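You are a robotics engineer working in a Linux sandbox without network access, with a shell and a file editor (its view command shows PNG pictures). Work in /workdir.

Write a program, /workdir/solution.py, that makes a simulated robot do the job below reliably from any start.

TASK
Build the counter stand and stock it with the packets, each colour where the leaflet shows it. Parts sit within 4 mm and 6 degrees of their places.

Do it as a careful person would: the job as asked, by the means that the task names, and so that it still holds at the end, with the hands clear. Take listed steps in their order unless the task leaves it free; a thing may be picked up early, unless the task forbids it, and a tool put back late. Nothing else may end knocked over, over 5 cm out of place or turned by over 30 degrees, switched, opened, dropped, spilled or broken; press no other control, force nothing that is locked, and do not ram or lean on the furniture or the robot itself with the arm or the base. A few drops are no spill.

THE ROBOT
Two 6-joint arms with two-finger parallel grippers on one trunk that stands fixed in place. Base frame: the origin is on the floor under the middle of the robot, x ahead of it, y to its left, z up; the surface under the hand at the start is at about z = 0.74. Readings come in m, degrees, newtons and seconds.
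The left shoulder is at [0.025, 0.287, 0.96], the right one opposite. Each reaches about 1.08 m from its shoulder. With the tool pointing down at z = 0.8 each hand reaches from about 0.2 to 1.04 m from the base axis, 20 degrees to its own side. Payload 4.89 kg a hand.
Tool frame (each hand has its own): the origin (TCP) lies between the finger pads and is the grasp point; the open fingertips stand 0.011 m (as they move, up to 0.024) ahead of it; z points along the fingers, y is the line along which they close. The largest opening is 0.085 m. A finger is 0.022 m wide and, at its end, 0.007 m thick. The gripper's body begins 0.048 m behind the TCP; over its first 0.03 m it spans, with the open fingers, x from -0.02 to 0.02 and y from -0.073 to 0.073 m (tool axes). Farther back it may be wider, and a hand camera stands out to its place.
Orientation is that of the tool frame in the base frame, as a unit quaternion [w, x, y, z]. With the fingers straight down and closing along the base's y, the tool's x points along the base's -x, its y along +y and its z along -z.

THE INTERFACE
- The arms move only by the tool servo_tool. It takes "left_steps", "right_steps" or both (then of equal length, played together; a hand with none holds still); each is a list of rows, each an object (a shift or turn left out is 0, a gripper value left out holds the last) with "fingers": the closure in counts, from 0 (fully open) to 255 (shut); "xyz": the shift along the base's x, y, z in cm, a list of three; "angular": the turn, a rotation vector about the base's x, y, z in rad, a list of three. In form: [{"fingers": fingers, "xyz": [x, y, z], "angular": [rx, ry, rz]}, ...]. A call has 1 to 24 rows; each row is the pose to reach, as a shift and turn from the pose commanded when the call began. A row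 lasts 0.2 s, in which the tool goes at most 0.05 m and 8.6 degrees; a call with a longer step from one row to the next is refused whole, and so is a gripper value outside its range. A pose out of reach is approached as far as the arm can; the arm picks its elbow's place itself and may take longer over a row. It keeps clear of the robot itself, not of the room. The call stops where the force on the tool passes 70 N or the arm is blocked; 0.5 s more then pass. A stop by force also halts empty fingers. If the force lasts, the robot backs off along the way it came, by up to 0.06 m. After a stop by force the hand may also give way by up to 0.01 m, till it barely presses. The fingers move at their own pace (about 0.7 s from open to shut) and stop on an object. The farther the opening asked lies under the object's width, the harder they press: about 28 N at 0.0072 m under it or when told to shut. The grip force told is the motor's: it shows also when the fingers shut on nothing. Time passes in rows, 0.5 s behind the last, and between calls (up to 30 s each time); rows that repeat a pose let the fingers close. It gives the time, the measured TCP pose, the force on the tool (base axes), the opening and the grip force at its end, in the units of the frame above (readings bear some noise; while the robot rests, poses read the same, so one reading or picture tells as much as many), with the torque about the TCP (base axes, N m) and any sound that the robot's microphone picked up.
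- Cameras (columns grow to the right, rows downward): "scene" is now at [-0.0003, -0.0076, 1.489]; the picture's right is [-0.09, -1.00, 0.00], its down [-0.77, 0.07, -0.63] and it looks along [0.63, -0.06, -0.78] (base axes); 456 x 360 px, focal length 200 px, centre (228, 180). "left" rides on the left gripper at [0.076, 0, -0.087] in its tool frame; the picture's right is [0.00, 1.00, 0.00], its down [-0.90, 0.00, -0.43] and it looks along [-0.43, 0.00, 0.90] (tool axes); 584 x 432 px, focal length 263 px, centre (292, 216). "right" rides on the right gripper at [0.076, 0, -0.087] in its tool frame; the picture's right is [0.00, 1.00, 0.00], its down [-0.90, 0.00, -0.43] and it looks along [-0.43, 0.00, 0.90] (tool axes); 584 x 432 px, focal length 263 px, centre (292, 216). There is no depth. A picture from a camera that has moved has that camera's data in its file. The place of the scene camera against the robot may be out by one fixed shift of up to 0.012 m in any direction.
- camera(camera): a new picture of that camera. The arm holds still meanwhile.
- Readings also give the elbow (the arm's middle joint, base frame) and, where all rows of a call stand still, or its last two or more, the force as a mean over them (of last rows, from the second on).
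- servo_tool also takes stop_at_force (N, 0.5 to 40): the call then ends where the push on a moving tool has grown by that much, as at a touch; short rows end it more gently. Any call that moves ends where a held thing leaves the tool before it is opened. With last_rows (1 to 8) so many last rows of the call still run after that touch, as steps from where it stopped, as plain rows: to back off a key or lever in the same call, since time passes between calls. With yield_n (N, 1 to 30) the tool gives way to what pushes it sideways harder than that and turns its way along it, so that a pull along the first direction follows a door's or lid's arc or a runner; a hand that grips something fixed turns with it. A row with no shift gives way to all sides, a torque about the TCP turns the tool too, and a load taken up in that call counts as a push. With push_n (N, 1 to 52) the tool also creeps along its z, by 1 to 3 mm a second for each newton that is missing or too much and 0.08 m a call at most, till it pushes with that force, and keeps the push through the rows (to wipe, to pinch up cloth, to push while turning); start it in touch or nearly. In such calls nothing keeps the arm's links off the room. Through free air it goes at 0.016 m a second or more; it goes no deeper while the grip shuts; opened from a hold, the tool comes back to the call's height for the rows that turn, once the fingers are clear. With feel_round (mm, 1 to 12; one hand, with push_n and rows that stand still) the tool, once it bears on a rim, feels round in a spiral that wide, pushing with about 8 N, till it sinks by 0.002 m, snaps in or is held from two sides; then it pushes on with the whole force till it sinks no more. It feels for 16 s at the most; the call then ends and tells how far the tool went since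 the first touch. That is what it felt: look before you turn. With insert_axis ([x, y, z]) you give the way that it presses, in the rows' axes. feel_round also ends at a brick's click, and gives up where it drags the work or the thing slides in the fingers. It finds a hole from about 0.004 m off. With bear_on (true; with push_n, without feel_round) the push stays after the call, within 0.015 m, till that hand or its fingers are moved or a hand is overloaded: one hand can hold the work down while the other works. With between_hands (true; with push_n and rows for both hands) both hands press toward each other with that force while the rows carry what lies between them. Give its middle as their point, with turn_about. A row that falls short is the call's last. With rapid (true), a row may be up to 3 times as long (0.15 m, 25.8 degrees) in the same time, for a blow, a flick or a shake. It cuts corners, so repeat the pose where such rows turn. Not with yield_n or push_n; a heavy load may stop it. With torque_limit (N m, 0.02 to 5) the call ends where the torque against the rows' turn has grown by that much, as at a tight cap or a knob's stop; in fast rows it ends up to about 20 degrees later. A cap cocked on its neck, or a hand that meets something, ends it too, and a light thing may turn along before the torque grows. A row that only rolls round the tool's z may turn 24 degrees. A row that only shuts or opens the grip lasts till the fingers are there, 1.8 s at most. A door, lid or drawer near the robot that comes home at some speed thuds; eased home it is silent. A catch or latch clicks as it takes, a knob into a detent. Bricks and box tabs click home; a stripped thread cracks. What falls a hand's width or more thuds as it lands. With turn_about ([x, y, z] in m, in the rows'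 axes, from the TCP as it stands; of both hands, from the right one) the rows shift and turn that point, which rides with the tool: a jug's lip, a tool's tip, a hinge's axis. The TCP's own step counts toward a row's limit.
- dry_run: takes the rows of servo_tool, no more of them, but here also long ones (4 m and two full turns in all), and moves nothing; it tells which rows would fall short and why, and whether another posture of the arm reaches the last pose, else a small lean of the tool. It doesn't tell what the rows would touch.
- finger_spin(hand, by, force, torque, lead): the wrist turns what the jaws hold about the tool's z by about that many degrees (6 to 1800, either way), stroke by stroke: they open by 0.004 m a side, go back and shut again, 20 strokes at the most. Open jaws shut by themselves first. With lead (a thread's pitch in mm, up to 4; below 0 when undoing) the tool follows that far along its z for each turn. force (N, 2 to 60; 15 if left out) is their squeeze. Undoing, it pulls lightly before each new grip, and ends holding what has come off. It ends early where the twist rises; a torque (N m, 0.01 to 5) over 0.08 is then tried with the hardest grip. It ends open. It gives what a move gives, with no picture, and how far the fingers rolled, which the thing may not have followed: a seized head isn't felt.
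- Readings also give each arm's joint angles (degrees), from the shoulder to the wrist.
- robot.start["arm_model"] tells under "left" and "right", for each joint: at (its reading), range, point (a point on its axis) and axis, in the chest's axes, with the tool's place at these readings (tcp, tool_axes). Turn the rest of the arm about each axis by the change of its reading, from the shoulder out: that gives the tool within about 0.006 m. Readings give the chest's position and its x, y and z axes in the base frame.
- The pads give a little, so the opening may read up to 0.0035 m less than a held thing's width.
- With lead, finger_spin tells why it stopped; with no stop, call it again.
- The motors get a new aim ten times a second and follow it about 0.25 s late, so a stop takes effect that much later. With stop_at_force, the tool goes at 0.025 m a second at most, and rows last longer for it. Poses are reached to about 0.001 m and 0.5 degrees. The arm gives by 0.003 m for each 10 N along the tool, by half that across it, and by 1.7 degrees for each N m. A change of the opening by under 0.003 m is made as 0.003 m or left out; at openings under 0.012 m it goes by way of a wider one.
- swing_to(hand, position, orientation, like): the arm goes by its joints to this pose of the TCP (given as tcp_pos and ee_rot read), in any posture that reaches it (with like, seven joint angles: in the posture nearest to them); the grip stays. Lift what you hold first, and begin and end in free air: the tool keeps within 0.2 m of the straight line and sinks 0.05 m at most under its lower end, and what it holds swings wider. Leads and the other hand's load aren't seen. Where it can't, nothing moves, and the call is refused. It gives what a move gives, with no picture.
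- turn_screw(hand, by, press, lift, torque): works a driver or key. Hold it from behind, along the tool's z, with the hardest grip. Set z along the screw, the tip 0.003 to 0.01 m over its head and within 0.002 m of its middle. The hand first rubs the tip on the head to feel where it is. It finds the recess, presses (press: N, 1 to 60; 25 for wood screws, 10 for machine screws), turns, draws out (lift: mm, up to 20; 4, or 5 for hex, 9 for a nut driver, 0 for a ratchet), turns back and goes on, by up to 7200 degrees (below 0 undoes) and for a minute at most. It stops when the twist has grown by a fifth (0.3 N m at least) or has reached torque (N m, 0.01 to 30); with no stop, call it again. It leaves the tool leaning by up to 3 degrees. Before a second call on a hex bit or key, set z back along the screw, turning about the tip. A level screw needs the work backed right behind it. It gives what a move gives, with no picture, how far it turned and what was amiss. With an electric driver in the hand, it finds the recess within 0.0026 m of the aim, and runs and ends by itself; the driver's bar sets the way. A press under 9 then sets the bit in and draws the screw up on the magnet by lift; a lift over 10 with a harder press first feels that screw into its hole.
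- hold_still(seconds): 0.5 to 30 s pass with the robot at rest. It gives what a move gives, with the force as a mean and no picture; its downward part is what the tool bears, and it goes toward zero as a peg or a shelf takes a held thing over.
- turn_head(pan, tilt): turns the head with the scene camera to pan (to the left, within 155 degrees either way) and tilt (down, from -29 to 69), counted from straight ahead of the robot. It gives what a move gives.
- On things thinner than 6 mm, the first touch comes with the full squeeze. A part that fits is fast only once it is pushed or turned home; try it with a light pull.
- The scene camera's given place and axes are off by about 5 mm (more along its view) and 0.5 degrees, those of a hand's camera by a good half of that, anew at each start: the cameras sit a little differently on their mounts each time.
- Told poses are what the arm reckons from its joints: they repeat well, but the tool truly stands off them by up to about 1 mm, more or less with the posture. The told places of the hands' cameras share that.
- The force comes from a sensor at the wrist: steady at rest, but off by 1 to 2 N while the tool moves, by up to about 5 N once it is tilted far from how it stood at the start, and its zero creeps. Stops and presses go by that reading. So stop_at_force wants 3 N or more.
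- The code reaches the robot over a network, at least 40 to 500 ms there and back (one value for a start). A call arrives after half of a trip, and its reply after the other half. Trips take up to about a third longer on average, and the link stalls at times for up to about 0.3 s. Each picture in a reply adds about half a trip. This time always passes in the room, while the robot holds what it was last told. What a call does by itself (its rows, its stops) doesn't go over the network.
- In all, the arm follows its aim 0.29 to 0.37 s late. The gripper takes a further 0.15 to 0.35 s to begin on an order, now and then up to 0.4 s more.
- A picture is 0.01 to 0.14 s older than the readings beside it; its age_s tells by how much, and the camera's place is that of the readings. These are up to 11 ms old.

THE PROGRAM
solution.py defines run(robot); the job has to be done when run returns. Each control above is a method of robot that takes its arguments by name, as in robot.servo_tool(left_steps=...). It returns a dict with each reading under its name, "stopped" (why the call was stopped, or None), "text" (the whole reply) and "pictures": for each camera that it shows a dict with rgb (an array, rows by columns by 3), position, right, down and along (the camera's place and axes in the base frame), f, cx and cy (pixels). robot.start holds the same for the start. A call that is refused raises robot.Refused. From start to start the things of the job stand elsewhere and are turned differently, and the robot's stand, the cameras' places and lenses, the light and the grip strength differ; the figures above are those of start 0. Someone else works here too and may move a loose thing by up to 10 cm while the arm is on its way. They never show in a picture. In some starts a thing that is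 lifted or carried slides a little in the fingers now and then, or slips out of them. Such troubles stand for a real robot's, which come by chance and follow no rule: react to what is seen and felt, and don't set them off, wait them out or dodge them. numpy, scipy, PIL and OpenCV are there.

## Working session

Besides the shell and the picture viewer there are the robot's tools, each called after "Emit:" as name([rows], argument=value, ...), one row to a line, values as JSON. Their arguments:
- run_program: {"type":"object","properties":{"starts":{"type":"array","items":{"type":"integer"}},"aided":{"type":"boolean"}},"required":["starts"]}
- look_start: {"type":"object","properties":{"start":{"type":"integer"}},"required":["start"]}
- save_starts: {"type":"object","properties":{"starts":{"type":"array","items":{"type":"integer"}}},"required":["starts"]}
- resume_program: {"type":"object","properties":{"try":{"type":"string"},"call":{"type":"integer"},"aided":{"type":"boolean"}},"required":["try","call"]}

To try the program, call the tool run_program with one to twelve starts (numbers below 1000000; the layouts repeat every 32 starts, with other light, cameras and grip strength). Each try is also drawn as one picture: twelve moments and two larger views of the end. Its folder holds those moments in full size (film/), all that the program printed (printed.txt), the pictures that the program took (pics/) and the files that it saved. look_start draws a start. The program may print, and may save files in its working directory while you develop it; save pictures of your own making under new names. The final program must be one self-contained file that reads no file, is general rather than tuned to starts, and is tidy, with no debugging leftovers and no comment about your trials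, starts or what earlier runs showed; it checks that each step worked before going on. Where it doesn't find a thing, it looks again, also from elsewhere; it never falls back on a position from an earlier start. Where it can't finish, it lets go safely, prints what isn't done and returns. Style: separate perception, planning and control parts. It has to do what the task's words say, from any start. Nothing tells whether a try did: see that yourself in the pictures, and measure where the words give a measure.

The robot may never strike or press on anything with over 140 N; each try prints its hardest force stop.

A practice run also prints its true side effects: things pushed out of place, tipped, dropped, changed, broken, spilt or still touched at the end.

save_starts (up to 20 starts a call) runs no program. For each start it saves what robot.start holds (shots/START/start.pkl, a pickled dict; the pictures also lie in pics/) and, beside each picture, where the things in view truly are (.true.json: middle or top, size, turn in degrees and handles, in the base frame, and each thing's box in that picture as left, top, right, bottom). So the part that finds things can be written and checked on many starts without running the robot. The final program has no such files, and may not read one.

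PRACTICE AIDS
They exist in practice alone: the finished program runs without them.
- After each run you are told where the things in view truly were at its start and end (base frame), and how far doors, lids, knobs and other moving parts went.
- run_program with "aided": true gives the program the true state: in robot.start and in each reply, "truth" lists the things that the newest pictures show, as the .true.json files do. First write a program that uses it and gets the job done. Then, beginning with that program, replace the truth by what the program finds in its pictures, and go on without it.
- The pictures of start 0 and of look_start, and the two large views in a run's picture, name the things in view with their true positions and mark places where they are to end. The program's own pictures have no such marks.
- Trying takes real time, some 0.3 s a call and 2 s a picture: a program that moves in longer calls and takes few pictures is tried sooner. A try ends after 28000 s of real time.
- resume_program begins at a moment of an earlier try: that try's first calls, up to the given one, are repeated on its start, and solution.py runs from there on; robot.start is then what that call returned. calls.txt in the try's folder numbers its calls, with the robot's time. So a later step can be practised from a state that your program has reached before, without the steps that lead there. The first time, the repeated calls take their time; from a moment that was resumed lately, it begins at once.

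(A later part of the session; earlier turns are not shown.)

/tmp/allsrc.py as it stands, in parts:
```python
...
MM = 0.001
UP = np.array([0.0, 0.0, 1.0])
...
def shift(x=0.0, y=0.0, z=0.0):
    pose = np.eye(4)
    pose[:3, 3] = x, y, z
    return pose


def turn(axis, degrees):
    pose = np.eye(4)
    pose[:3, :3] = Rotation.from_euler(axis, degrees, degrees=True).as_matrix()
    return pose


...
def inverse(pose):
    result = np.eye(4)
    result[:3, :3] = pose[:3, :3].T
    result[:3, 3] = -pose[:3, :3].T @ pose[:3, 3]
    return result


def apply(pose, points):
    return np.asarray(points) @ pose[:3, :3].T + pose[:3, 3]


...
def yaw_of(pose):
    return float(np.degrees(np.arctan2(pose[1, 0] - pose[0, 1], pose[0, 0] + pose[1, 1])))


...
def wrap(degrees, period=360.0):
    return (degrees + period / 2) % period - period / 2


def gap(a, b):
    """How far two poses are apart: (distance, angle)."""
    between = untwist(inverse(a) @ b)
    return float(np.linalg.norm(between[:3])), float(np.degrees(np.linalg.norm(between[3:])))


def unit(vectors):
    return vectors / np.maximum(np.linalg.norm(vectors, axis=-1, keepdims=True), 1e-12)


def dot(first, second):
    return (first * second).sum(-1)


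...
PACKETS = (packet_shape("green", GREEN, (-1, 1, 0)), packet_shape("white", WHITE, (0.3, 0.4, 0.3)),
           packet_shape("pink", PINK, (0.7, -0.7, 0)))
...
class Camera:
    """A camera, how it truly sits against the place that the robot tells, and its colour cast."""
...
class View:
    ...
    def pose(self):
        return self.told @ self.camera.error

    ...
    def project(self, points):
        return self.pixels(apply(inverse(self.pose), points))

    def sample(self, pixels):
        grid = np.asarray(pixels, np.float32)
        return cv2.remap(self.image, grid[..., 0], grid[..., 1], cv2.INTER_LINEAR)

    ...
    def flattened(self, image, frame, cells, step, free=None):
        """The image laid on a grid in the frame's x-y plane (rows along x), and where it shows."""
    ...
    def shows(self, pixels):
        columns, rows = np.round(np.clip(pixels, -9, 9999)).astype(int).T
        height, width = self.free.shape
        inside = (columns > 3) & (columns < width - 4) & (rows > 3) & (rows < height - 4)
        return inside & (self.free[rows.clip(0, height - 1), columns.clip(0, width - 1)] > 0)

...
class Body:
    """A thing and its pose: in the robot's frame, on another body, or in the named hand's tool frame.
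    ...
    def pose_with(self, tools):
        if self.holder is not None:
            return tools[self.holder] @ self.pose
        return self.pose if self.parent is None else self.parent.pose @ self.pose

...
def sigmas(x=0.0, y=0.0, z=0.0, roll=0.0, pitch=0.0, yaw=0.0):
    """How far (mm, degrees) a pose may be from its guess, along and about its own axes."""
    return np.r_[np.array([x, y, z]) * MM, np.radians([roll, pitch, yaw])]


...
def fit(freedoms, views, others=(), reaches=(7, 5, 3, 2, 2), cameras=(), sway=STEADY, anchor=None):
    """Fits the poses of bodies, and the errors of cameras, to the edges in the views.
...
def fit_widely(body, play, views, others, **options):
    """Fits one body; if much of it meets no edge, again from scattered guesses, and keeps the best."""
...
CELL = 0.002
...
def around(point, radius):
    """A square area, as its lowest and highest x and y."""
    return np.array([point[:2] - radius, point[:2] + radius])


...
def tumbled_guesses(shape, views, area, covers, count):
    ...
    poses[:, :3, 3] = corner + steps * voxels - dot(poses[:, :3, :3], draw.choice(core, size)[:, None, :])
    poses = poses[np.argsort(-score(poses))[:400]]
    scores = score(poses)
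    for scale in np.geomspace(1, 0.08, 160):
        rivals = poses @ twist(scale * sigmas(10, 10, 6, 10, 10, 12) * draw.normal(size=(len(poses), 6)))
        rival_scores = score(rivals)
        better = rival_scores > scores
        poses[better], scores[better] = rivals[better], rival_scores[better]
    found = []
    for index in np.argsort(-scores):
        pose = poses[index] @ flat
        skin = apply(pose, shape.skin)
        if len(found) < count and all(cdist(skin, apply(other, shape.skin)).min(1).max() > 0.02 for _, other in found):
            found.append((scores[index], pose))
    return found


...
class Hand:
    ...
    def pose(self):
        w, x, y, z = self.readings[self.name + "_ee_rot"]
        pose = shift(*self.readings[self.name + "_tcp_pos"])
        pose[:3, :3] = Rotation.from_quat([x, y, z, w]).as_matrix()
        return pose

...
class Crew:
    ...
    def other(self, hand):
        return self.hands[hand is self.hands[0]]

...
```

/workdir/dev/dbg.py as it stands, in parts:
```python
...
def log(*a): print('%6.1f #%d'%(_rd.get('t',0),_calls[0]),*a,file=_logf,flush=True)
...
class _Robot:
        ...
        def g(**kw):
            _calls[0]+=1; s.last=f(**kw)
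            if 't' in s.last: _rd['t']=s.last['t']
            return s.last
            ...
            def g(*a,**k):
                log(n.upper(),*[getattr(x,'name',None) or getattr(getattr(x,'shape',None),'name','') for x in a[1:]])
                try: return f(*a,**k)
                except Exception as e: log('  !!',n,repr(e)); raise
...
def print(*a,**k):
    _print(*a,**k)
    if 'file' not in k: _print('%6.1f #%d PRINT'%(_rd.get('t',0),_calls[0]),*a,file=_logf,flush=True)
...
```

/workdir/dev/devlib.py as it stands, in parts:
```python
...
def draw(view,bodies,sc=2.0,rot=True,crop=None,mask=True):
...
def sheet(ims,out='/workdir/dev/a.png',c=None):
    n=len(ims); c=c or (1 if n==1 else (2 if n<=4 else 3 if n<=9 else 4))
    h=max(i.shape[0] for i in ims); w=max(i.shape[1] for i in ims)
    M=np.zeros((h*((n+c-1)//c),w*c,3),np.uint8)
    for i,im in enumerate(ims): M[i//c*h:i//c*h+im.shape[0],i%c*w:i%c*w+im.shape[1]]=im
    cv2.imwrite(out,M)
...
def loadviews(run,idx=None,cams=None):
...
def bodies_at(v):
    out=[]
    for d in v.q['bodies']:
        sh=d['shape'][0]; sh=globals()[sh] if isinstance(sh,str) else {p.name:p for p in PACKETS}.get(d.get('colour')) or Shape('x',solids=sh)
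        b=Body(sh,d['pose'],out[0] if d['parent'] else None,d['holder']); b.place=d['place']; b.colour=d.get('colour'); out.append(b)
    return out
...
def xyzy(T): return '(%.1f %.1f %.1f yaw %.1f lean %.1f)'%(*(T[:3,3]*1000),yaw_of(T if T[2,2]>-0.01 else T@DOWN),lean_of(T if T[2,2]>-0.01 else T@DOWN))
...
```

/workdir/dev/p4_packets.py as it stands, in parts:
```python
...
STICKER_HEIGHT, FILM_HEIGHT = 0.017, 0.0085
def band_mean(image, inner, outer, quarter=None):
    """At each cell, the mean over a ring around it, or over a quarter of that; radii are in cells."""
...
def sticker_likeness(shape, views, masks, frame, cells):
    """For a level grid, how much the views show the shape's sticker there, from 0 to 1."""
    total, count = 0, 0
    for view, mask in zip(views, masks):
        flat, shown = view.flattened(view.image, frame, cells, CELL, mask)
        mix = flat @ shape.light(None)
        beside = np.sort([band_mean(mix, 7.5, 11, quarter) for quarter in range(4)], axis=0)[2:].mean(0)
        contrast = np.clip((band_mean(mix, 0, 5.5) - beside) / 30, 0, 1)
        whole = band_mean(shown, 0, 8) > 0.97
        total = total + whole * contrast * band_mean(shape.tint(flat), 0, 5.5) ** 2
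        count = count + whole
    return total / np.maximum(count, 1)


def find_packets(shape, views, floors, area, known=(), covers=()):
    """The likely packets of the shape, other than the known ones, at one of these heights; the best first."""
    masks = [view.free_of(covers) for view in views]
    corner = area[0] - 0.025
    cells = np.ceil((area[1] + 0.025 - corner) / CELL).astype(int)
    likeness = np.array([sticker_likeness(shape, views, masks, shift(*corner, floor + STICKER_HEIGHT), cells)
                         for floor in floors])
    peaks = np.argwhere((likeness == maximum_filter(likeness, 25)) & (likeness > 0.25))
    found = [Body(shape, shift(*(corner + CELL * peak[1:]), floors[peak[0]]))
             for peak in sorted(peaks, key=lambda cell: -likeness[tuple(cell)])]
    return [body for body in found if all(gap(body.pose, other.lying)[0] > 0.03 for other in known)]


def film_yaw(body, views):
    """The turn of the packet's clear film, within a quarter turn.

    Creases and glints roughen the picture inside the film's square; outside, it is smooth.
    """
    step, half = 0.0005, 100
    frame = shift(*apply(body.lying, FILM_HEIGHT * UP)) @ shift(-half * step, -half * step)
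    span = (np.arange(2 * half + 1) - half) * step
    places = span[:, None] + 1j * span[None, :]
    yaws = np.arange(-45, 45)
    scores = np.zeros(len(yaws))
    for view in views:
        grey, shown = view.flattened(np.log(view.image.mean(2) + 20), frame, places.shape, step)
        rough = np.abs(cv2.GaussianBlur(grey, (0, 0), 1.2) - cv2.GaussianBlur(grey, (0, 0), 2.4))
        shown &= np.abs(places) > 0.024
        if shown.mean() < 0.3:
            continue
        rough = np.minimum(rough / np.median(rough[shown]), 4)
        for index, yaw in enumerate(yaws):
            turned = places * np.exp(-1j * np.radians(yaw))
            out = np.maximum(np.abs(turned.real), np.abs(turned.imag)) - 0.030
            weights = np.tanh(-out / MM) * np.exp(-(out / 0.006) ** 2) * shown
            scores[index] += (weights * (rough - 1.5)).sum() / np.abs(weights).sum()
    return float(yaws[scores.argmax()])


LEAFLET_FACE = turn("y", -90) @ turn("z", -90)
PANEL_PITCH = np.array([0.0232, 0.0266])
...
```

View /workdir/dev/a.png

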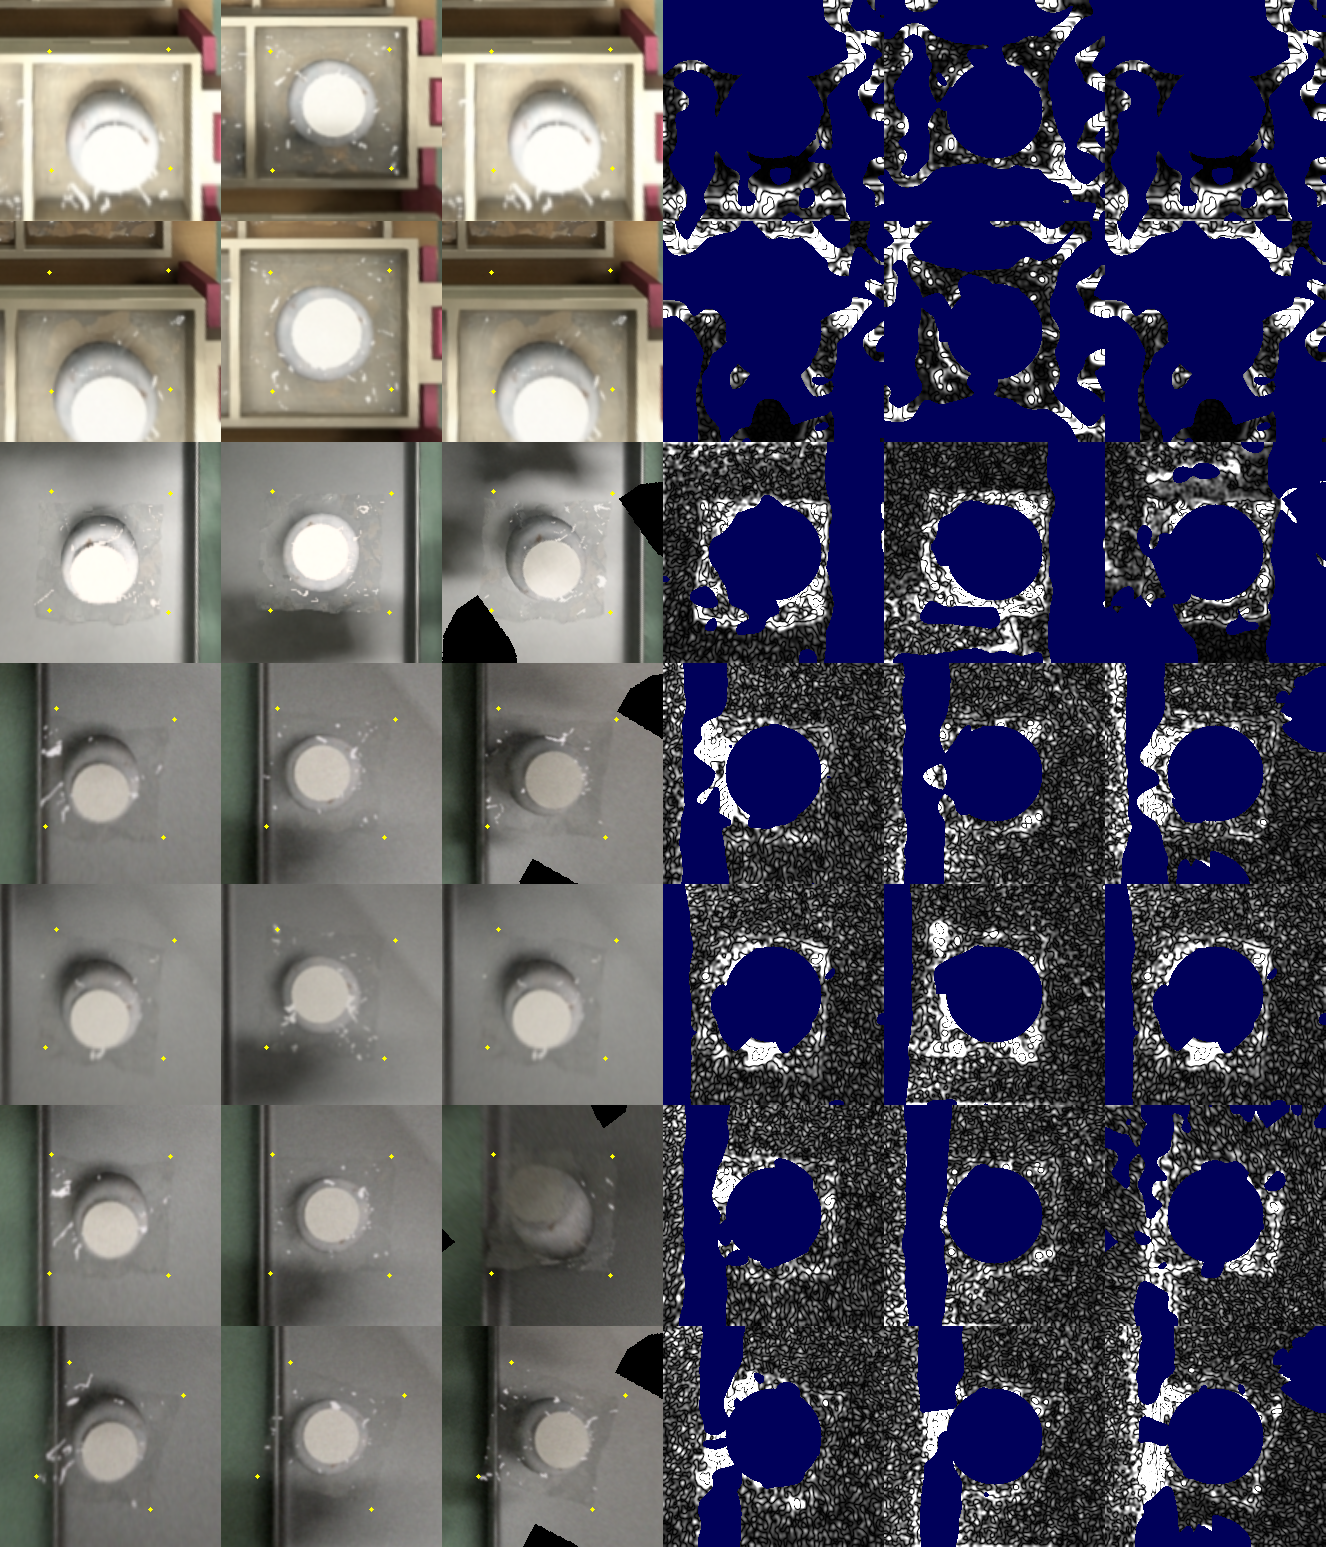

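```bash
cd /workdir/dev; python3 - <<'E'
import re
s=open('p4_packets.py').read()
s=s.replace("""        contrast = np.clip((band_mean(mix, 0, 5.5) - beside) / 30, 0, 1)
""","""        contrast = np.maximum(band_mean(mix, 0, 5.5) - beside, 0)
        contrast = contrast / np.hypot(contrast, 25)
""")
s=s.replace("""    found = [Body(shape, shift(*(corner + CELL * peak[1:]), floors[peak[0]]))
             for peak in sorted(peaks, key=lambda cell: -likeness[tuple(cell)])]
    return [body for body in found if all(gap(body.pose, other.lying)[0] > 0.03 for other in known)]
""","""    found = []
    for peak in sorted(peaks, key=lambda cell: -likeness[tuple(cell)]):
        body = Body(shape, shift(*(corner + CELL * peak[1:]), floors[peak[0]]))
        if all(np.linalg.norm(body.centre - other.centre) > 0.028 for other in (*known, *found)):
            found.append(body)
    return found
""")
a=s.index('def film_yaw'); b=s.index('LEAFLET_FACE =')
s=s[:a]+'''def blurred(image, sigma):
    return cv2.GaussianBlur(image, (0, 0), sigma)


def on_straight_edges(image):
    """Where the image changes much more one way than the other."""
    down, across = np.gradient(blurred(image, 0.5))
    a, b, c = (blurred(square, 6) for square in (down * down, down * across, across * across))
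    return np.hypot(a - c, 2 * b) > 0.66 * (a + c)


def film_yaw(body, views):
    """The turn of the packet's clear film, within a quarter turn.

    Creases and glints roughen the picture inside the film's square; outside, it is smooth but for rims.
    """
    step, half = 0.0005, 110
    frame = shift(*apply(body.lying, FILM_HEIGHT * UP)) @ shift(-half * step, -half * step)
    span = (np.arange(2 * half + 1) - half) * step
    places = span[:, None] + 1j * span[None, :]
    yaws = np.arange(-45, 45)
    scores = np.zeros(len(yaws))
    for view in views:
        grey, shown = view.flattened(np.log(view.image.mean(2) + 20), frame, places.shape, step)
        detail = blurred(grey, 1.2) - blurred(grey, 2.4)
        shown &= (np.abs(places) > 0.024) & ~on_straight_edges(detail)
        if shown.mean() < 0.1:
            continue
        rough = np.abs(detail[shown])
        rough = np.minimum(rough / max(np.median(rough), 1e-6), 4)
        for index, yaw in enumerate(yaws):
            turned = places[shown] * np.exp(-1j * np.radians(yaw))
            out = np.maximum(np.abs(turned.real), np.abs(turned.imag)) - 0.030
            weights = np.tanh(-out / MM) * np.exp(-(out / 0.006) ** 2)
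            scores[index] += weights @ (rough - 1.5) / np.abs(weights).sum()
    return float(yaws[scores.argmax()])


'''+s[b:]
open('p4_packets.py','w').write(s)
E
cat > t9.py <<'E'
exec(open('/workdir/dev/devlib.py').read())
D=pickle.load(open('/tmp/pk.pkl','rb')); SH={p.name.split()[0]:p for p in PACKETS}
def cases(col=None):
    cams={}
    for d in D:
        if col and d['col']!=col: continue
        run='/workdir/runs/'+d['run']
        if run not in cams: cams[run]={'left':Camera('left'),'right':Camera('right')}; loadviews(run,[0,1],cams[run])
        V,_=loadviews(run,d['idx'],cams[run]); yield d,list(V.values())
def evaluate(method,col=None,show=3.0):
    R={}
    for d,vs in cases(col):
        true=np.array(d['t']['centre'])-[0,0,.009]; b=Body(SH[d['col']],shift(*(true+[.003,-.002,0])))
        ok=method(b,vs[:2]); e=(b.pose[:3,3]-true)*1000; ey=wrap(yaw_of(b.pose)-d['t']['yaw'],90)
        R.setdefault(d['col'],[]).append([*e,ey,b.matched])
        if ok is False or max(abs(e))>show or abs(ey)>6 or b.matched<.6: print(d['run'],d['idx'],d['col'],ok,e,'yaw %.0f m %.2f'%(ey,b.matched),'tilt',d['t']['tilt'],'z %.0f'%(true[2]*1000))
    for k,v in R.items(): v=np.array(v); print(k,len(v),'mean',v.mean(0),'sd',v.std(0))
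def present(body,views):
    floors = body.pose[2, 3] + np.arange(-0.006, 0.007, 0.003)
    found = find_packets(body.shape, views, floors, around(body.centre, 0.02))
    if not found: return False
    body.pose = found[0].pose
    fit_widely(body,sigmas(2, 2, 2), views, [],reaches=(5, 4, 3, 2))
    body.pose = body.pose @ turn("z", film_yaw(body, views))
if __name__=='__main__': evaluate(present)
E
python3 t9.py
```

```text
018_start79 [199, 200] white None [ 0.17 -0.97  1.61] yaw -33 m 0.93 tilt 0 z 793
018_start79 [211, 212] white None [-0.03 -1.14  2.06] yaw 21 m 0.86 tilt 0 z 793
018_start80 [118, 119, 120] pink None [-0.33  0.65  3.63] yaw -2 m 1.00 tilt 6 z 741
green 22 mean [ 0.14 -0.09  0.36 -0.77  1.  ] sd [0.45 0.46 0.94 1.   0.  ]
white 32 mean [-0.35 -0.1   1.75 -0.72  0.94] sd [0.61 0.47 0.54 6.97 0.03]
pink 59 mean [-0.23  0.39  1.46 -0.95  1.  ] sd [0.51 0.49 0.91 1.02 0.  ]
```

```bash
cd /workdir/dev; for f in e2 e3 e4 e5 e6 e20; do echo "== $f $(wc -l < $f.py)"; grep -n -i "packet\|biscuit" $f.py | head -5 | cut -c1-160; done; cd ../runs; ls | tr '\n' ' '; grep -l -i "biscuit\|packet" 00*/printed.txt 01[01]*/printed.txt
```

```text
== e2 44
== e3 45
3:    c=[t for t in v.truth if t['name']=='shop packet']
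== e4 15
== e5 17
13:    P=sorted([t for t in T if t['name']=='shop packet'],key=lambda t:t['centre'][0])
== e6 10
== e20 13
002_start1 004_start0 005_start0 006_start0 007_start14 008_start14 009_start14 010_start14 011_start14 012_start35 012_start40 012_start41 012_start49 012_start54 012_start60 013_start14 013_start33 014_start64 014_start65 014_start66 014_start67 014_start68 014_start69 014_start70 014_start71 014_start72 014_start73 015_start72 016_start72 017_start72 018_start74 018_start75 018_start76 018_start77 018_start78 018_start79 018_start80 018_start81 
```

```bash
cd /workdir/dev; cat e3.py e5.py e6.py | cut -c1-220; for r in 007 008 009 010 011; do echo == $r; head -c 1500 ../runs/${r}_start14/printed.txt | cut -c1-200; done
```

```text
def tr(robot,H,near):
    v=H.look()
    c=[t for t in v.truth if t['name']=='shop packet']
    t=min(c,key=lambda t:np.hypot(t['centre'][0]-near[0],t['centre'][1]-near[1])); print('   truth',t['centre'],t['yaw'],t['tilt'],t['size'],{k:x for k,x in t.items() if k not in('centre','yaw','tilt','size','name','box'
def run(robot):
    L,R=hands(robot)
    L.go(shift(0.5,0.35,1.02)@DOWN)
    P=[0.462,-0.422,0.749]
    R.go(aimcam(P,0.16,0,-25)); tr(robot,R,P)
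    R.go(aimcam(P,0.16,0,0)); R.look()
    R.go(aimcam(P,0.16,90,30)); R.look()
    R.go(aimcam([0.565,-0.329,0.753],0.16,0,-25)); R.look()
    R.go(aimcam([0.565,-0.329,0.753],0.16,90,35)); R.look()
    # touch flange and top
    Q=np.array([0.565,-0.329])
    for dx in (-0.06,-0.035,0.0):
        T=shift(Q[0]+dx*(1 if dx>-0.05 else -0.7),Q[1],0.744+0.024)@DOWN
        if dx<-0.05: T=shift(0.5,-0.3,0.74+0.024)@DOWN
        R.go(moved(T,z=0.06),moved(T,z=0.025),fingers=255); 
        R.play([moved(T,z=0.025-0.002*i) for i in range(1,16)],stop_at_force=3); say(R,'touch %.3f'%dx)
        R.go(moved(T,z=0.06))
    tr(robot,R,Q)
    # close on the flange edges
    T=shift(*Q,0.744+0.020)@DOWN
    R.go(moved(T,z=0.05),fingers=counts_for(0.075)); R.go(T,pace=0.01)
    for w in (66,60,56,52,48,44,40,36):
        R.set_fingers(counts_for(w*MM),2); say(R,'close %d'%w)
        if R.readings['right_finger_force']>5: break
    R.look()
    R.go(moved(T,z=0.05),pace=0.01); say(R); tr(robot,R,Q)
    R.go(T,pace=0.01); R.set_fingers(counts_for(0.075)); R.go(moved(T,z=0.08)); tr(robot,R,Q)
    Q=np.array([0.647,-0.329])
    T=shift(*Q,0.744+0.024)@DOWN
    R.go(moved(T,z=0.05),fingers=counts_for(0.048)); R.go(moved(T,z=0.02))
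    R.play([moved(T,z=0.02-0.002*i) for i in range(1,13)],stop_at_force=3); say(R,'down')
    R.go(moved(R.aim,z=0.0015))
    for w in (44,41,38,35,32,29):
        R.set_fingers(counts_for(w*MM),2); say(R,'close %d'%w)
        if R.readings['right_finger_force']>5: break
    R.look()
    R.go(moved(T,z=0.05),pace=0.01); say(R); tr(robot,R,Q)
    S=shift(0.5,-0.1,0.95)@DOWN
    R.go(S); L.go(aimcam([0.5,-0.1,0.925],0.17,-90,62)); L.look()
    L.go(shift(0.5,0.35,1.02)@DOWN)
    R.go(aimcam([0.88,-0.47,0.83],0.2,0,35)); R.look()
def run(robot):
    L,R=hands(robot)
    x0,y0=find_table(View(Camera('scene'),robot.start['pictures']['scene']))[0]
    def lk(dx,dy): return shift(min(x0+dx,0.73),y0+dy,1.07)@DOWN
    L.go(lk(0.37,1.02)); a=L.look()
    R.go(lk(0.48,0.52)); b=R.look()
    R.go(lk(0.35,0.33)); c=R.look()
    L.go(lk(0.48,0.82)); d=L.look()
    L.go(shift(0.5,0.45,1.05)@DOWN)
    T={(t['name'],tuple(t['centre'])):t for v in (a,b,c,d) for t in v.truth}.values()
    h=[t for t in T if t['name']=='header sign'][0]['centre']
    R.go(aimcam([h[0]+0.06,h[1]-0.17,0.8],0.3,-15,20)); R.look()
    P=sorted([t for t in T if t['name']=='shop packet'],key=lambda t:t['centre'][0])
    for t in P[:3]+[P[4],P[7]]:
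        for d,p in ((0.17,-25),(0.16,5)):
            g=aimcam(t['centre'],d,0,p)
            if R.arm.reaches(g): R.go(g); R.look()
def run(robot):
    scene=Scene(); crew=Crew(robot,scene)
    try:
        Survey(crew).carry_out()
        b=Builder(crew)
        for place in ASSEMBLY:
            b.mount(place); print(place.name,xyzy(scene.mounted[place].pose))
    except Setback as e:
        print('SETBACK',e)
        for h in crew.hands: crew.look(h)
== 007
   [view 0 right]
   [view 1 right]
   [view 2 right]
   [view 3 right]
calib [ 655.1  -114.58  740.      0.     -0.      0.22] [-2.05  0.65  4.21 -0.1  -0.08 -0.43] 0.9339752407152683
   [view 4 right]
   [view 5 right]
   [view 6 right]
   [view 7 right]
Traceback (most recent call last):
  File "solution.py", line 651, in run
    calib(L,bl,[0.655,-0.115,0.76],[(0,-25,0.24),(-45,20,0.26),(-110,-10,0.26),(60,-10,0.26)])
    ~~~~~^^^^^^^^^^^^^^^^^^^^^^^^^^^^^^^^^^^^^^^^^^^^^^^^^^^^^^^^^^^^^^^^^^^^^^^^^^^^^^^^^^^^^
  File "solution.py", line 638, in calib
    H.go(aimcam(target,d,yaw,pitch)); V.append(H.look())
    ~~~~^^^^^^^^^^^^^^^^^^^^^^^^^^^^
  File "solution.py", line 592, in go
    raise Setback(f"the {self.name} hand fell short by {distance / MM:.0f} mm")
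<run_path>.Setback: the left hand fell short by 4 mm
== 008
   [view 0 right]
   [view 1 right]
   [view 2 right]
   [view 3 right]
calib [ 655.28 -114.58  740.     -0.     -0.      0.23] [-2.14  0.69  4.3  -0.12 -0.09 -0.44] 0.935782967032967
   [view 4 right]
   [view 5 right]
   [view 6 right]
   [view 7 right]
   [view 8 left]
   [view 9 left]
   [view 10 left]
   [view 11 left]
calib [ 655.48 -114.74  740.     -0.     -0.      0.2 ] [ 0.09 -0.03 -1.57 -0.13 -0.12 -0.24] 0.9354838709677419
   [view 12 left]
   [view 13 left]
   [view 14 left]
   [view 15 left]
   [view 16 left]
   [view 17 left]
   [view 18 left]
   [view 19 left]
   [view 20 left]
   [view 21 right]
header right p [ 804.8 -414.7  803.5] d [-0.2   0.3  -0.5  -0.08 -0.08  0.16] F [-0.3 -0.4  0.9] M [0.09, -0.04, 0.03] w 14.0 g 23.0
 right p [ 704.5 -415.1  953.8] d [-0.5  -0.1  -0.2  -0.08 -0.08  0.16] F [ 0.2  0.  -0.6] M [0.0, 0.03, -0.01] w 14.0 g 22.4
   [view 22 right]
 right p [550.  -99.9 979.8] d [ 0.    0.1  -0.2  -0.1   0.04  0.16] F [-0.2 -0.7  0. ] M [-0.01, -0.05, 0.02] w 14.0 g 22.3
   [view 23 left]
   [view 24 left]
stopped in row 8 (right hand): the force on the tool changed by as much as was asked; the commanded pose now lies on the row's line, as far along as the tool got
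 right p [ 805.2 -415.4  803.8] d [0. 0. 0. 0. 0. 0.] F [-0.2  0.2  0.7] M [-0.08, -0.02, 0.02] w 14.0 g 22.6 stopped in row 8 (right hand): the force on the tool changed by as much as was asked; the 
   [vie
== 009
   [view 0 right]
   truth [0.462, -0.422, 0.749] 116.0 0 [0.058, 0.06, 0.017] {'foot_top_z': [0.74, 0.757]}
   [view 1 right]
Traceback (most recent call last):
  File "solution.py", line 645, in run
    R.go(aimcam(P,0.16,0,30)); R.look()
    ~~~~^^^^^^^^^^^^^^^^^^^^^
  File "solution.py", line 592, in go
    raise Setback(f"the {self.name} hand fell short by {distance / MM:.0f} mm")
<run_path>.Setback: the right hand fell short by 4 mm
== 010
   [view 0 right]
   truth [0.462, -0.422, 0.749] 116.0 0 [0.058, 0.06, 0.017] {'foot_top_z': [0.74, 0.757]}
   [view 1 right]
   [view 2 right]
   [view 3 right]
   [view 4 right]
touch -0.060 right p [ 500.  -299.7  763.9] d [0. 0. 0. 0. 0. 0.] F [-0.2  0.1  1.5] M [-0.01, -0.06, 0.02] w 0.0 g 18.8 stopped in row 15 (right hand): the force on the tool changed by as much as was
touch -0.035 right p [ 529.9 -329.1  779.9] d [0. 0. 0. 0. 0. 0.] F [-0.1  0.4  0.4] M [-0.06, -0.02, 0.0] w 0.0 g 18.8 stopped in row 9 (right hand): the force on the tool changed by as much as was a
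touch 0.000 right p [ 564.7 -329.4  784.8] d [0. 0. 0. 0. 0. 0.] F [0.  0.3 0.6] M [0.0, -0.01, -0.01] w 0.0 g 13.4 stopped in row 6 (right hand): the force on the tool changed by as much as was asked
   [view 5 right]
   truth [0.568, -0.329, 0.753] -90.0 0 [0.058, 0.06, 0.017] {'foot_top_z': [0.744, 0.761]}
close 66 right p [ 565.1 -328.8  764.2] d [ 0.1   0.2   0.2   0.   -0.23 -0.23] F [-0.1  0.   1. ] M [-0.01, 0.01, 0.0] w 66.4 g 0.0
close 60 right p [ 565.2 -328.8  764.3] d [ 0.2   0.2   0.3   0.   -0.23 -0.23] F [-0.2  0.2  1.1] M [-0.03, -0.01, 0.02] w 60.4 g 0.0
close 56 right p [ 565.2 -328.8  764.3] d [ 0.2   0.2   0.3   0.   -0.23 -0.23] F [-0.1  0.   1.2
== 011
   [view 0 right]
   [view 1 right]
   [view 2 right]
   [view 3 right]
   [view 4 left]
   [view 5 right]
   [view 6 right]
   [view 7 right]
   [view 8 right]
   [view 9 left]
[]
```

```bash
cd /workdir/runs; cut -c1-175 010_start14/printed.txt | sed -n '12,45p'
```

```text
close 66 right p [ 565.1 -328.8  764.2] d [ 0.1   0.2   0.2   0.   -0.23 -0.23] F [-0.1  0.   1. ] M [-0.01, 0.01, 0.0] w 66.4 g 0.0
close 60 right p [ 565.2 -328.8  764.3] d [ 0.2   0.2   0.3   0.   -0.23 -0.23] F [-0.2  0.2  1.1] M [-0.03, -0.01, 0.02] w 60.4 g 0.0
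close 56 right p [ 565.2 -328.8  764.3] d [ 0.2   0.2   0.3   0.   -0.23 -0.23] F [-0.1  0.   1.2] M [-0.01, 0.01, 0.02] w 57.2 g 1.7
close 52 right p [ 565.1 -328.8  764.5] d [ 0.1   0.2   0.5   0.   -0.23 -0.23] F [-0.2  0.1  1.8] M [-0.02, 0.01, 0.01] w 57.2 g 12.1
   [view 6 right]
 right p [ 565.1 -328.9  814.2] d [ 0.1   0.1   0.2   0.   -0.23 -0.23] F [-0.2  0.1  0.1] M [-0.05, 0.0, 0.0] w 57.2 g 11.2
   [view 7 right]
   truth [0.568, -0.329, 0.802] -91.0 0 [0.058, 0.06, 0.017] {'foot_top_z': [0.794, 0.811]}
   [view 8 right]
   truth [0.568, -0.329, 0.753] -90.0 0 [0.058, 0.06, 0.017] {'foot_top_z': [0.744, 0.761]}
down right p [ 647.2 -329.1  776.9] d [0. 0. 0. 0. 0. 0.] F [0.4 0.1 1.8] M [0.04, 0.08, -0.01] w 48.4 g 0.5 stopped in row 8 (right hand): the force on the tool changed by as
close 44 right p [ 647.1 -329.1  779. ] d [-0.1   0.    0.6  -0.11  0.   -0.  ] F [-0.1 -0.1  1.1] M [0.02, -0.01, 0.0] w 44.0 g 0.1
close 41 right p [ 647.2 -329.   779.7] d [ 0.    0.1   1.3  -0.11  0.   -0.  ] F [-0.2  0.1  3.1] M [-0.02, -0.01, -0.01] w 41.2 g 1.9
close 38 right p [ 647.4 -329.4  780.5] d [ 0.2  -0.3   2.1  -0.11 -0.11 -0.  ] F [-0.3 -0.3  4.3] M [0.02, 0.06, -0.01] w 39.2 g 3.5
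close 35 right p [ 647.6 -329.1  781.7] d [ 0.4   0.    3.3  -0.11 -0.11 -0.  ] F [-0.7 -0.6  6.7] M [0.03, 0.08, 0.0] w 36.8 g 6.0
   [view 9 right]
Traceback (most recent call last):
  File "solution.py", line 675, in run
    R.go(moved(T,z=0.05),pace=0.01); say(R); tr(robot,R,Q)
    ~~~~^^^^^^^^^^^^^^^^^^^^^^^^^^^
  File "solution.py", line 588, in go
    raise Setback(f"the {self.name} hand {stopped}")
<run_path>.Setback: the right hand stopped in row 4 (right hand): the held thing left the tool; the commanded pose is now the measured one
```

```bash
cd /workdir/runs; show(){ awk -v a=$2 -v b=$3 '$1+0>=a && $1+0<=b' 018_start$1/log.txt | grep -v '!!\|FILL' | cut -c1-${4:-210}; }; show 79 490 529 900 | grep -v "base  (\| [LR] [0-9]" | tail -22; grep -h STAND 018_*/log.txt | grep -o "[a-z ]* [0-9]*/[0-9.]* \[[^]]*\]" | awk '{n=$0; sub(/ [0-9]+\/.*/,"",n); match($0,/[0-9]+\/[0-9.]+/); split(substr($0,RSTART,RLENGTH),a,"/"); if(!(n in lo)||a[2]<lo[n])lo[n]=a[2]; if(!(n in ls)||a[1]+0<ls[n])ls[n]=a[1]+0; c[n]++} END{for(n in lo)print n,c[n],ls[n],lo[n]}' | sort
```

```text
 498.8 #270    fit [96, 97] 0.4s
 498.8 #270        white packet right (5.1 1.0 37.2 yaw -0.0 lean 0.0) by [ 0.34 -0.01 -1.42 -0.   -0.    0.  ] seen 88 m 0.49
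 498.8 #270        green packet  (62.2 71.9 89.0 yaw 0.0 lean 0.0) by [-0.06  0.03 -0.01  0.    0.   -0.  ] seen 104 m 1.00
 501.9 #271 SET_IN  
 504.5 #272 LEAVE white packet at the back centre
 507.5 #275    view 98 right
 507.5 #276    view 99 left
 507.5 #276    fit [98, 99] 0.3s
 507.5 #276        white packet  (56.8 1.9 92.1 yaw -0.0 lean 0.0) by [-5.17  1.88  4.5  -0.   -0.   -0.  ] seen 98 m 0.30
 507.5 #276 CHECK_STAND
 507.5 #276 PARK right
 514.0 #279    view 100 left
 517.4 #281    view 101 left
 517.4 #281 PARK left
 525.6 #284    view 102 right
 528.8 #286    view 103 right
 528.8 #286    fit [100, 101, 102, 103] 0.7s
 528.8 #286        white packet  (55.8 0.1 93.5 yaw -0.0 lean 0.0) by [-1.   -1.75  1.36  0.   -0.   -0.  ] seen 208 m 0.37
 528.8 #286    STAND right side 285/0.89 [0.4, -1.1, 0.1, -0.7, -0.3, 0.1]; left side 293/0.95 [0.8, -0.4, 0.7, -0.0, -0.4, 0.2]; lower shelf 2166/0.94 [0.4, -0.3, 0.4, 0.0, -0.1, -0.2]; upper shelf 2296/0.91 [-0.0, 0.1, 0.2, 0.0, 0.1, -0.1]; right post 130/0.93 [0.1, -0.3, 0.5, 0.2, 0.2, -0.0]; left post 128/0.92 [-0.1, -0.1, 1.2, -0.0, 0.5, -0.0]; header 371/0.97 [0.6, 0.4, 0.3, 0.1, -0.3, 0.0]; green packet at the back left 208/1.00 [0.6, 2.0, 0.9, 0.0, 0.0, -0.0]; white packet at the back centre 208/0.37 [-6.2, 0.1, 5.9, 0.0, -0.0, -0.0];
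 528.8 #286 PRINT white packet at the back centre: it does not sit right
 528.8 #286 RECOVER
 528.8 #286 PARK left
 green packet at the back left 23 208 1.00
 green packet at the back right 19 208 0.99
 green packet at the front centre 18 208 0.99
 header 23 341 0.95
 left post 23 125 0.87
 left side 23 287 0.80
 lower shelf 23 2166 0.94
 pink packet at the front left 15 208 0.99
 pink packet at the front right 6 208 1.00
 pink packet at the middle centre 18 208 1.00
 right post 23 118 0.90
 right side 23 271 0.74
 upper shelf 23 2251 0.90
 white packet at the back centre 15 208 0.37
 white packet at the middle left 18 208 0.62
 white packet at the middle right 18 208 0.60
```

```bash
cd /workdir/dev; cat > t.py <<'E'
exec(open('/workdir/dev/devlib.py').read())
V,c=loadviews('018:79',[0,1]); V,c=loadviews('018:79',[96,97,98,99,100,101,102,103],c)
ims=[]
for i,v in V.items():
    B=bodies_at(v); b=[b for b in B if b.colour=='white packet' and (b.holder or b.parent)][0]
    ims.append(draw(v,[b],3.5,crop=(apply(b.pose_with(v.tools),[0,0,.01]),50)))
sheet(ims,c=4)
print([t for t in V[101].truth if 'packet' in t['name'] and t['centre'][2]>.8], xyzy(B[0].pose))
E
python3 t.py;  awk '$1+0>=443 && $1+0<=499' ../runs/018_start79/log.txt | grep "white packet " | cut -c1-170 | tail -14
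```

```text
[{'name': 'shop packet', 'centre': [0.728, -0.029, 0.837], 'size': [0.058, 0.06, 0.017], 'yaw': -94.0, 'tilt': 1, 'foot_top_z': [0.828, 0.846]}, {'name': 'shop packet', 'centre': [0.725, 0.046, 0.837], 'size': [0.058, 0.06, 0.017], 'yaw': -91.0, 'tilt': 0, 'foot_top_z': [0.828, 0.845]}] (663.4 -27.1 739.1 yaw 0.3 lean 0.1)
 464.2 #248 IDENTIFY white packet  
 464.2 #248    find white packet [84, 85, 86, 87] ['(644.0 -404.0 742.0 yaw 0.0 lean 0.0)', '(644.0 -402.0 742.0 yaw 0.0 lean 0.0)', '(644.0 -400.0 742.0 yaw 0.0 lean 0.0
 473.0 #252    find white packet [88, 89] ['(649.0 -401.0 736.0 yaw 0.0 lean 0.0)', '(649.0 -399.0 736.0 yaw 0.0 lean 0.0)', '(649.0 -397.0 736.0 yaw 0.0 lean 0.0)', '(64
 473.0 #252        white packet  (646.8 -400.3 744.0 yaw -0.0 lean 0.0) by [-2.2   0.72  8.04 -0.   -0.   -0.  ] seen 104 m 0.93
 473.0 #252 TAKE white packet 
 475.2 #254        white packet  (646.9 -400.1 744.0 yaw -4.0 lean 0.0) by [ 0.06  0.21  0.   -0.    0.    0.  ] seen 52 m 0.90
 482.9 #259    wide [91] 0.0s white packet right (-0.3 -0.5 23.7 yaw 0.0 lean 0.0) by [ 0.26 -0.46  0.18  0.   -0.   -0.  ] seen 52 m 0.81
 482.9 #259        white packet right (-0.4 -0.5 23.8 yaw 0.0 lean 0.0) by [ 0.1  -0.04 -0.15  0.   -0.   -0.  ] seen 52 m 0.83
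 492.6 #264    wide [92, 93] 0.6s white packet right (1.4 -0.3 21.4 yaw 0.0 lean 0.0) by [-1.8   0.18  2.45 -0.   -0.   -0.  ] seen 70 m 0.56
 492.6 #264        white packet right (1.6 -0.3 21.1 yaw 0.0 lean 0.0) by [-0.18  0.02  0.27  0.   -0.   -0.  ] seen 69 m 0.55
 495.6 #267    wide [94, 95] 0.7s white packet right (6.8 0.5 33.8 yaw 0.0 lean 0.0) by [ -5.17   0.77 -12.7   -0.    -0.     0.  ] seen 90 m 0.53
 495.6 #267        white packet right (5.4 1.0 36.2 yaw 0.0 lean 0.0) by [ 1.41  0.52 -2.39 -0.   -0.    0.  ] seen 91 m 0.48
 498.8 #270    wide [96, 97] 0.7s white packet right (5.4 1.0 35.8 yaw -0.0 lean 0.0) by [-0.07  0.03  0.39 -0.   -0.    0.  ] seen 88 m 0.45
 498.8 #270        white packet right (5.1 1.0 37.2 yaw -0.0 lean 0.0) by [ 0.34 -0.01 -1.42 -0.   -0.    0.  ] seen 88 m 0.49
```

View /workdir/dev/a.png

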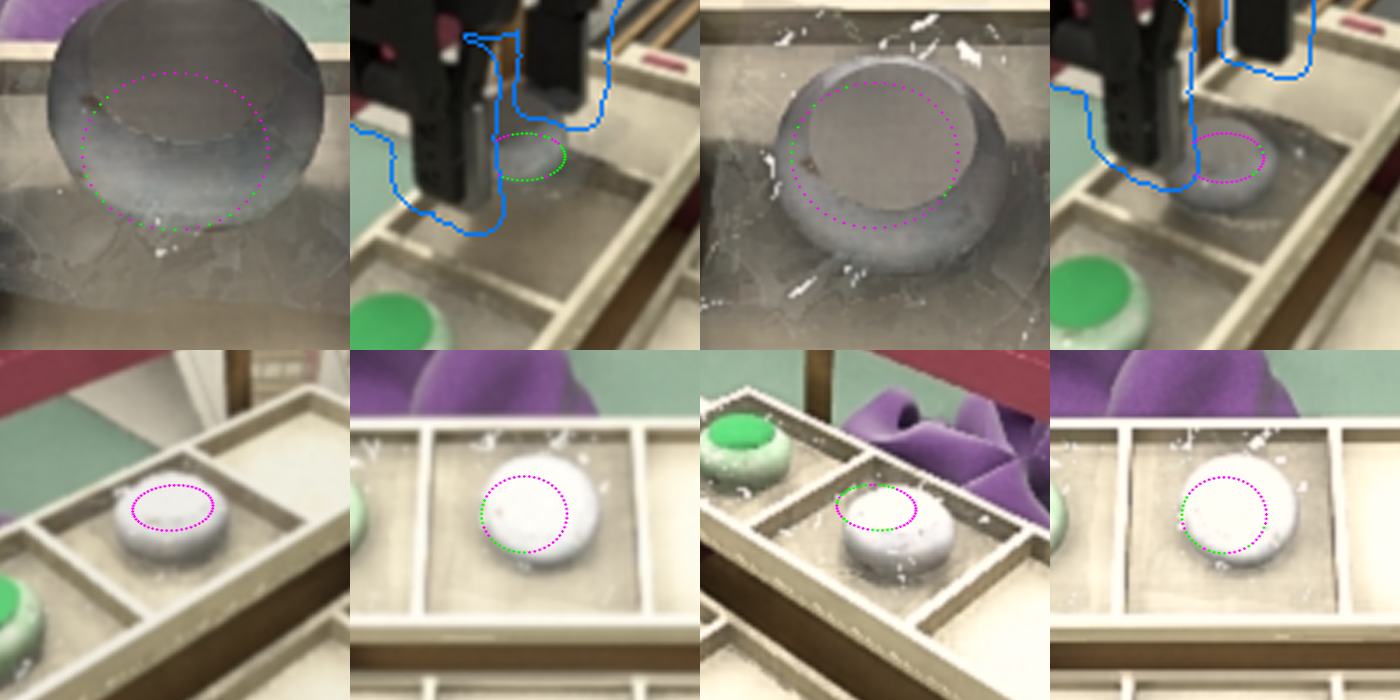

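```bash
cd /workdir/dev; cat > t.py <<'E'
exec(open('/workdir/dev/t9.py').read().split("if __name__")[0])
def sil(eye,R,z,rho,n=48):
    a=np.linspace(0,2*np.pi,n,endpoint=False); e=np.c_[np.cos(a),np.sin(a),0*a]; hub=R*e+z*UP; d=unit(eye-hub)
    N=unit(e*d[:,2:]-UP*dot(e,d)[:,None]); return hub+rho*N,N,e
rows=[]
for d,vs in cases('pink'):
    if d['t']['tilt']>1: continue
    true=np.array(d['t']['centre'])-[0,0,.009]; b=Body(SH[d['col']],shift(*true)); fit({b:sigmas(2,2,2)},vs)
    for v in vs:
        eye=apply(inverse(b.pose),v.pose[:3,3]); P,N,e=sil(eye,.011,.0085,.0075)
        offs=np.arange(-3,3.01,.2)*MM
        px=v.project(apply(b.pose,P[:,None]+offs[None,:,None]*N[:,None])); C=v.sample(px); g=np.linalg.norm(C[:,2:]-C[:,:-2],axis=2); k=g.argmax(1)
        for i in range(len(P)):
            if g[i,k[i]]>4 and 0<k[i]<len(offs)-3 and v.shows(px[i,:1])[0]: rows.append((np.degrees(np.arcsin(N[i,2])),offs[k[i]+1]/MM))
rows=np.array(rows)
for a in range(-60,60,10):
    m=(rows[:,0]>=a)&(rows[:,0]<a+10)
    if m.sum()>10: print(a+5,m.sum(),np.percentile(rows[m,1],[25,50,75]))
E
python3 t.py
```

```text
-45 13 [-2.2  1.4  2. ]
-35 56 [-1.6  0.5  1.4]
-25 186 [-2.2 -0.7  1.2]
-15 305 [-1.8 -0.8  0.4]
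-5 509 [-1.8 -0.6  0. ]
5 3456 [-0.4  0.   0.4]
15 493 [-0.2  0.2  0.4]
25 210 [-1.75 -0.4   0.  ]
35 283 [-0.6 -0.2  0.2]
45 24 [0.2 0.4 0.8]
```

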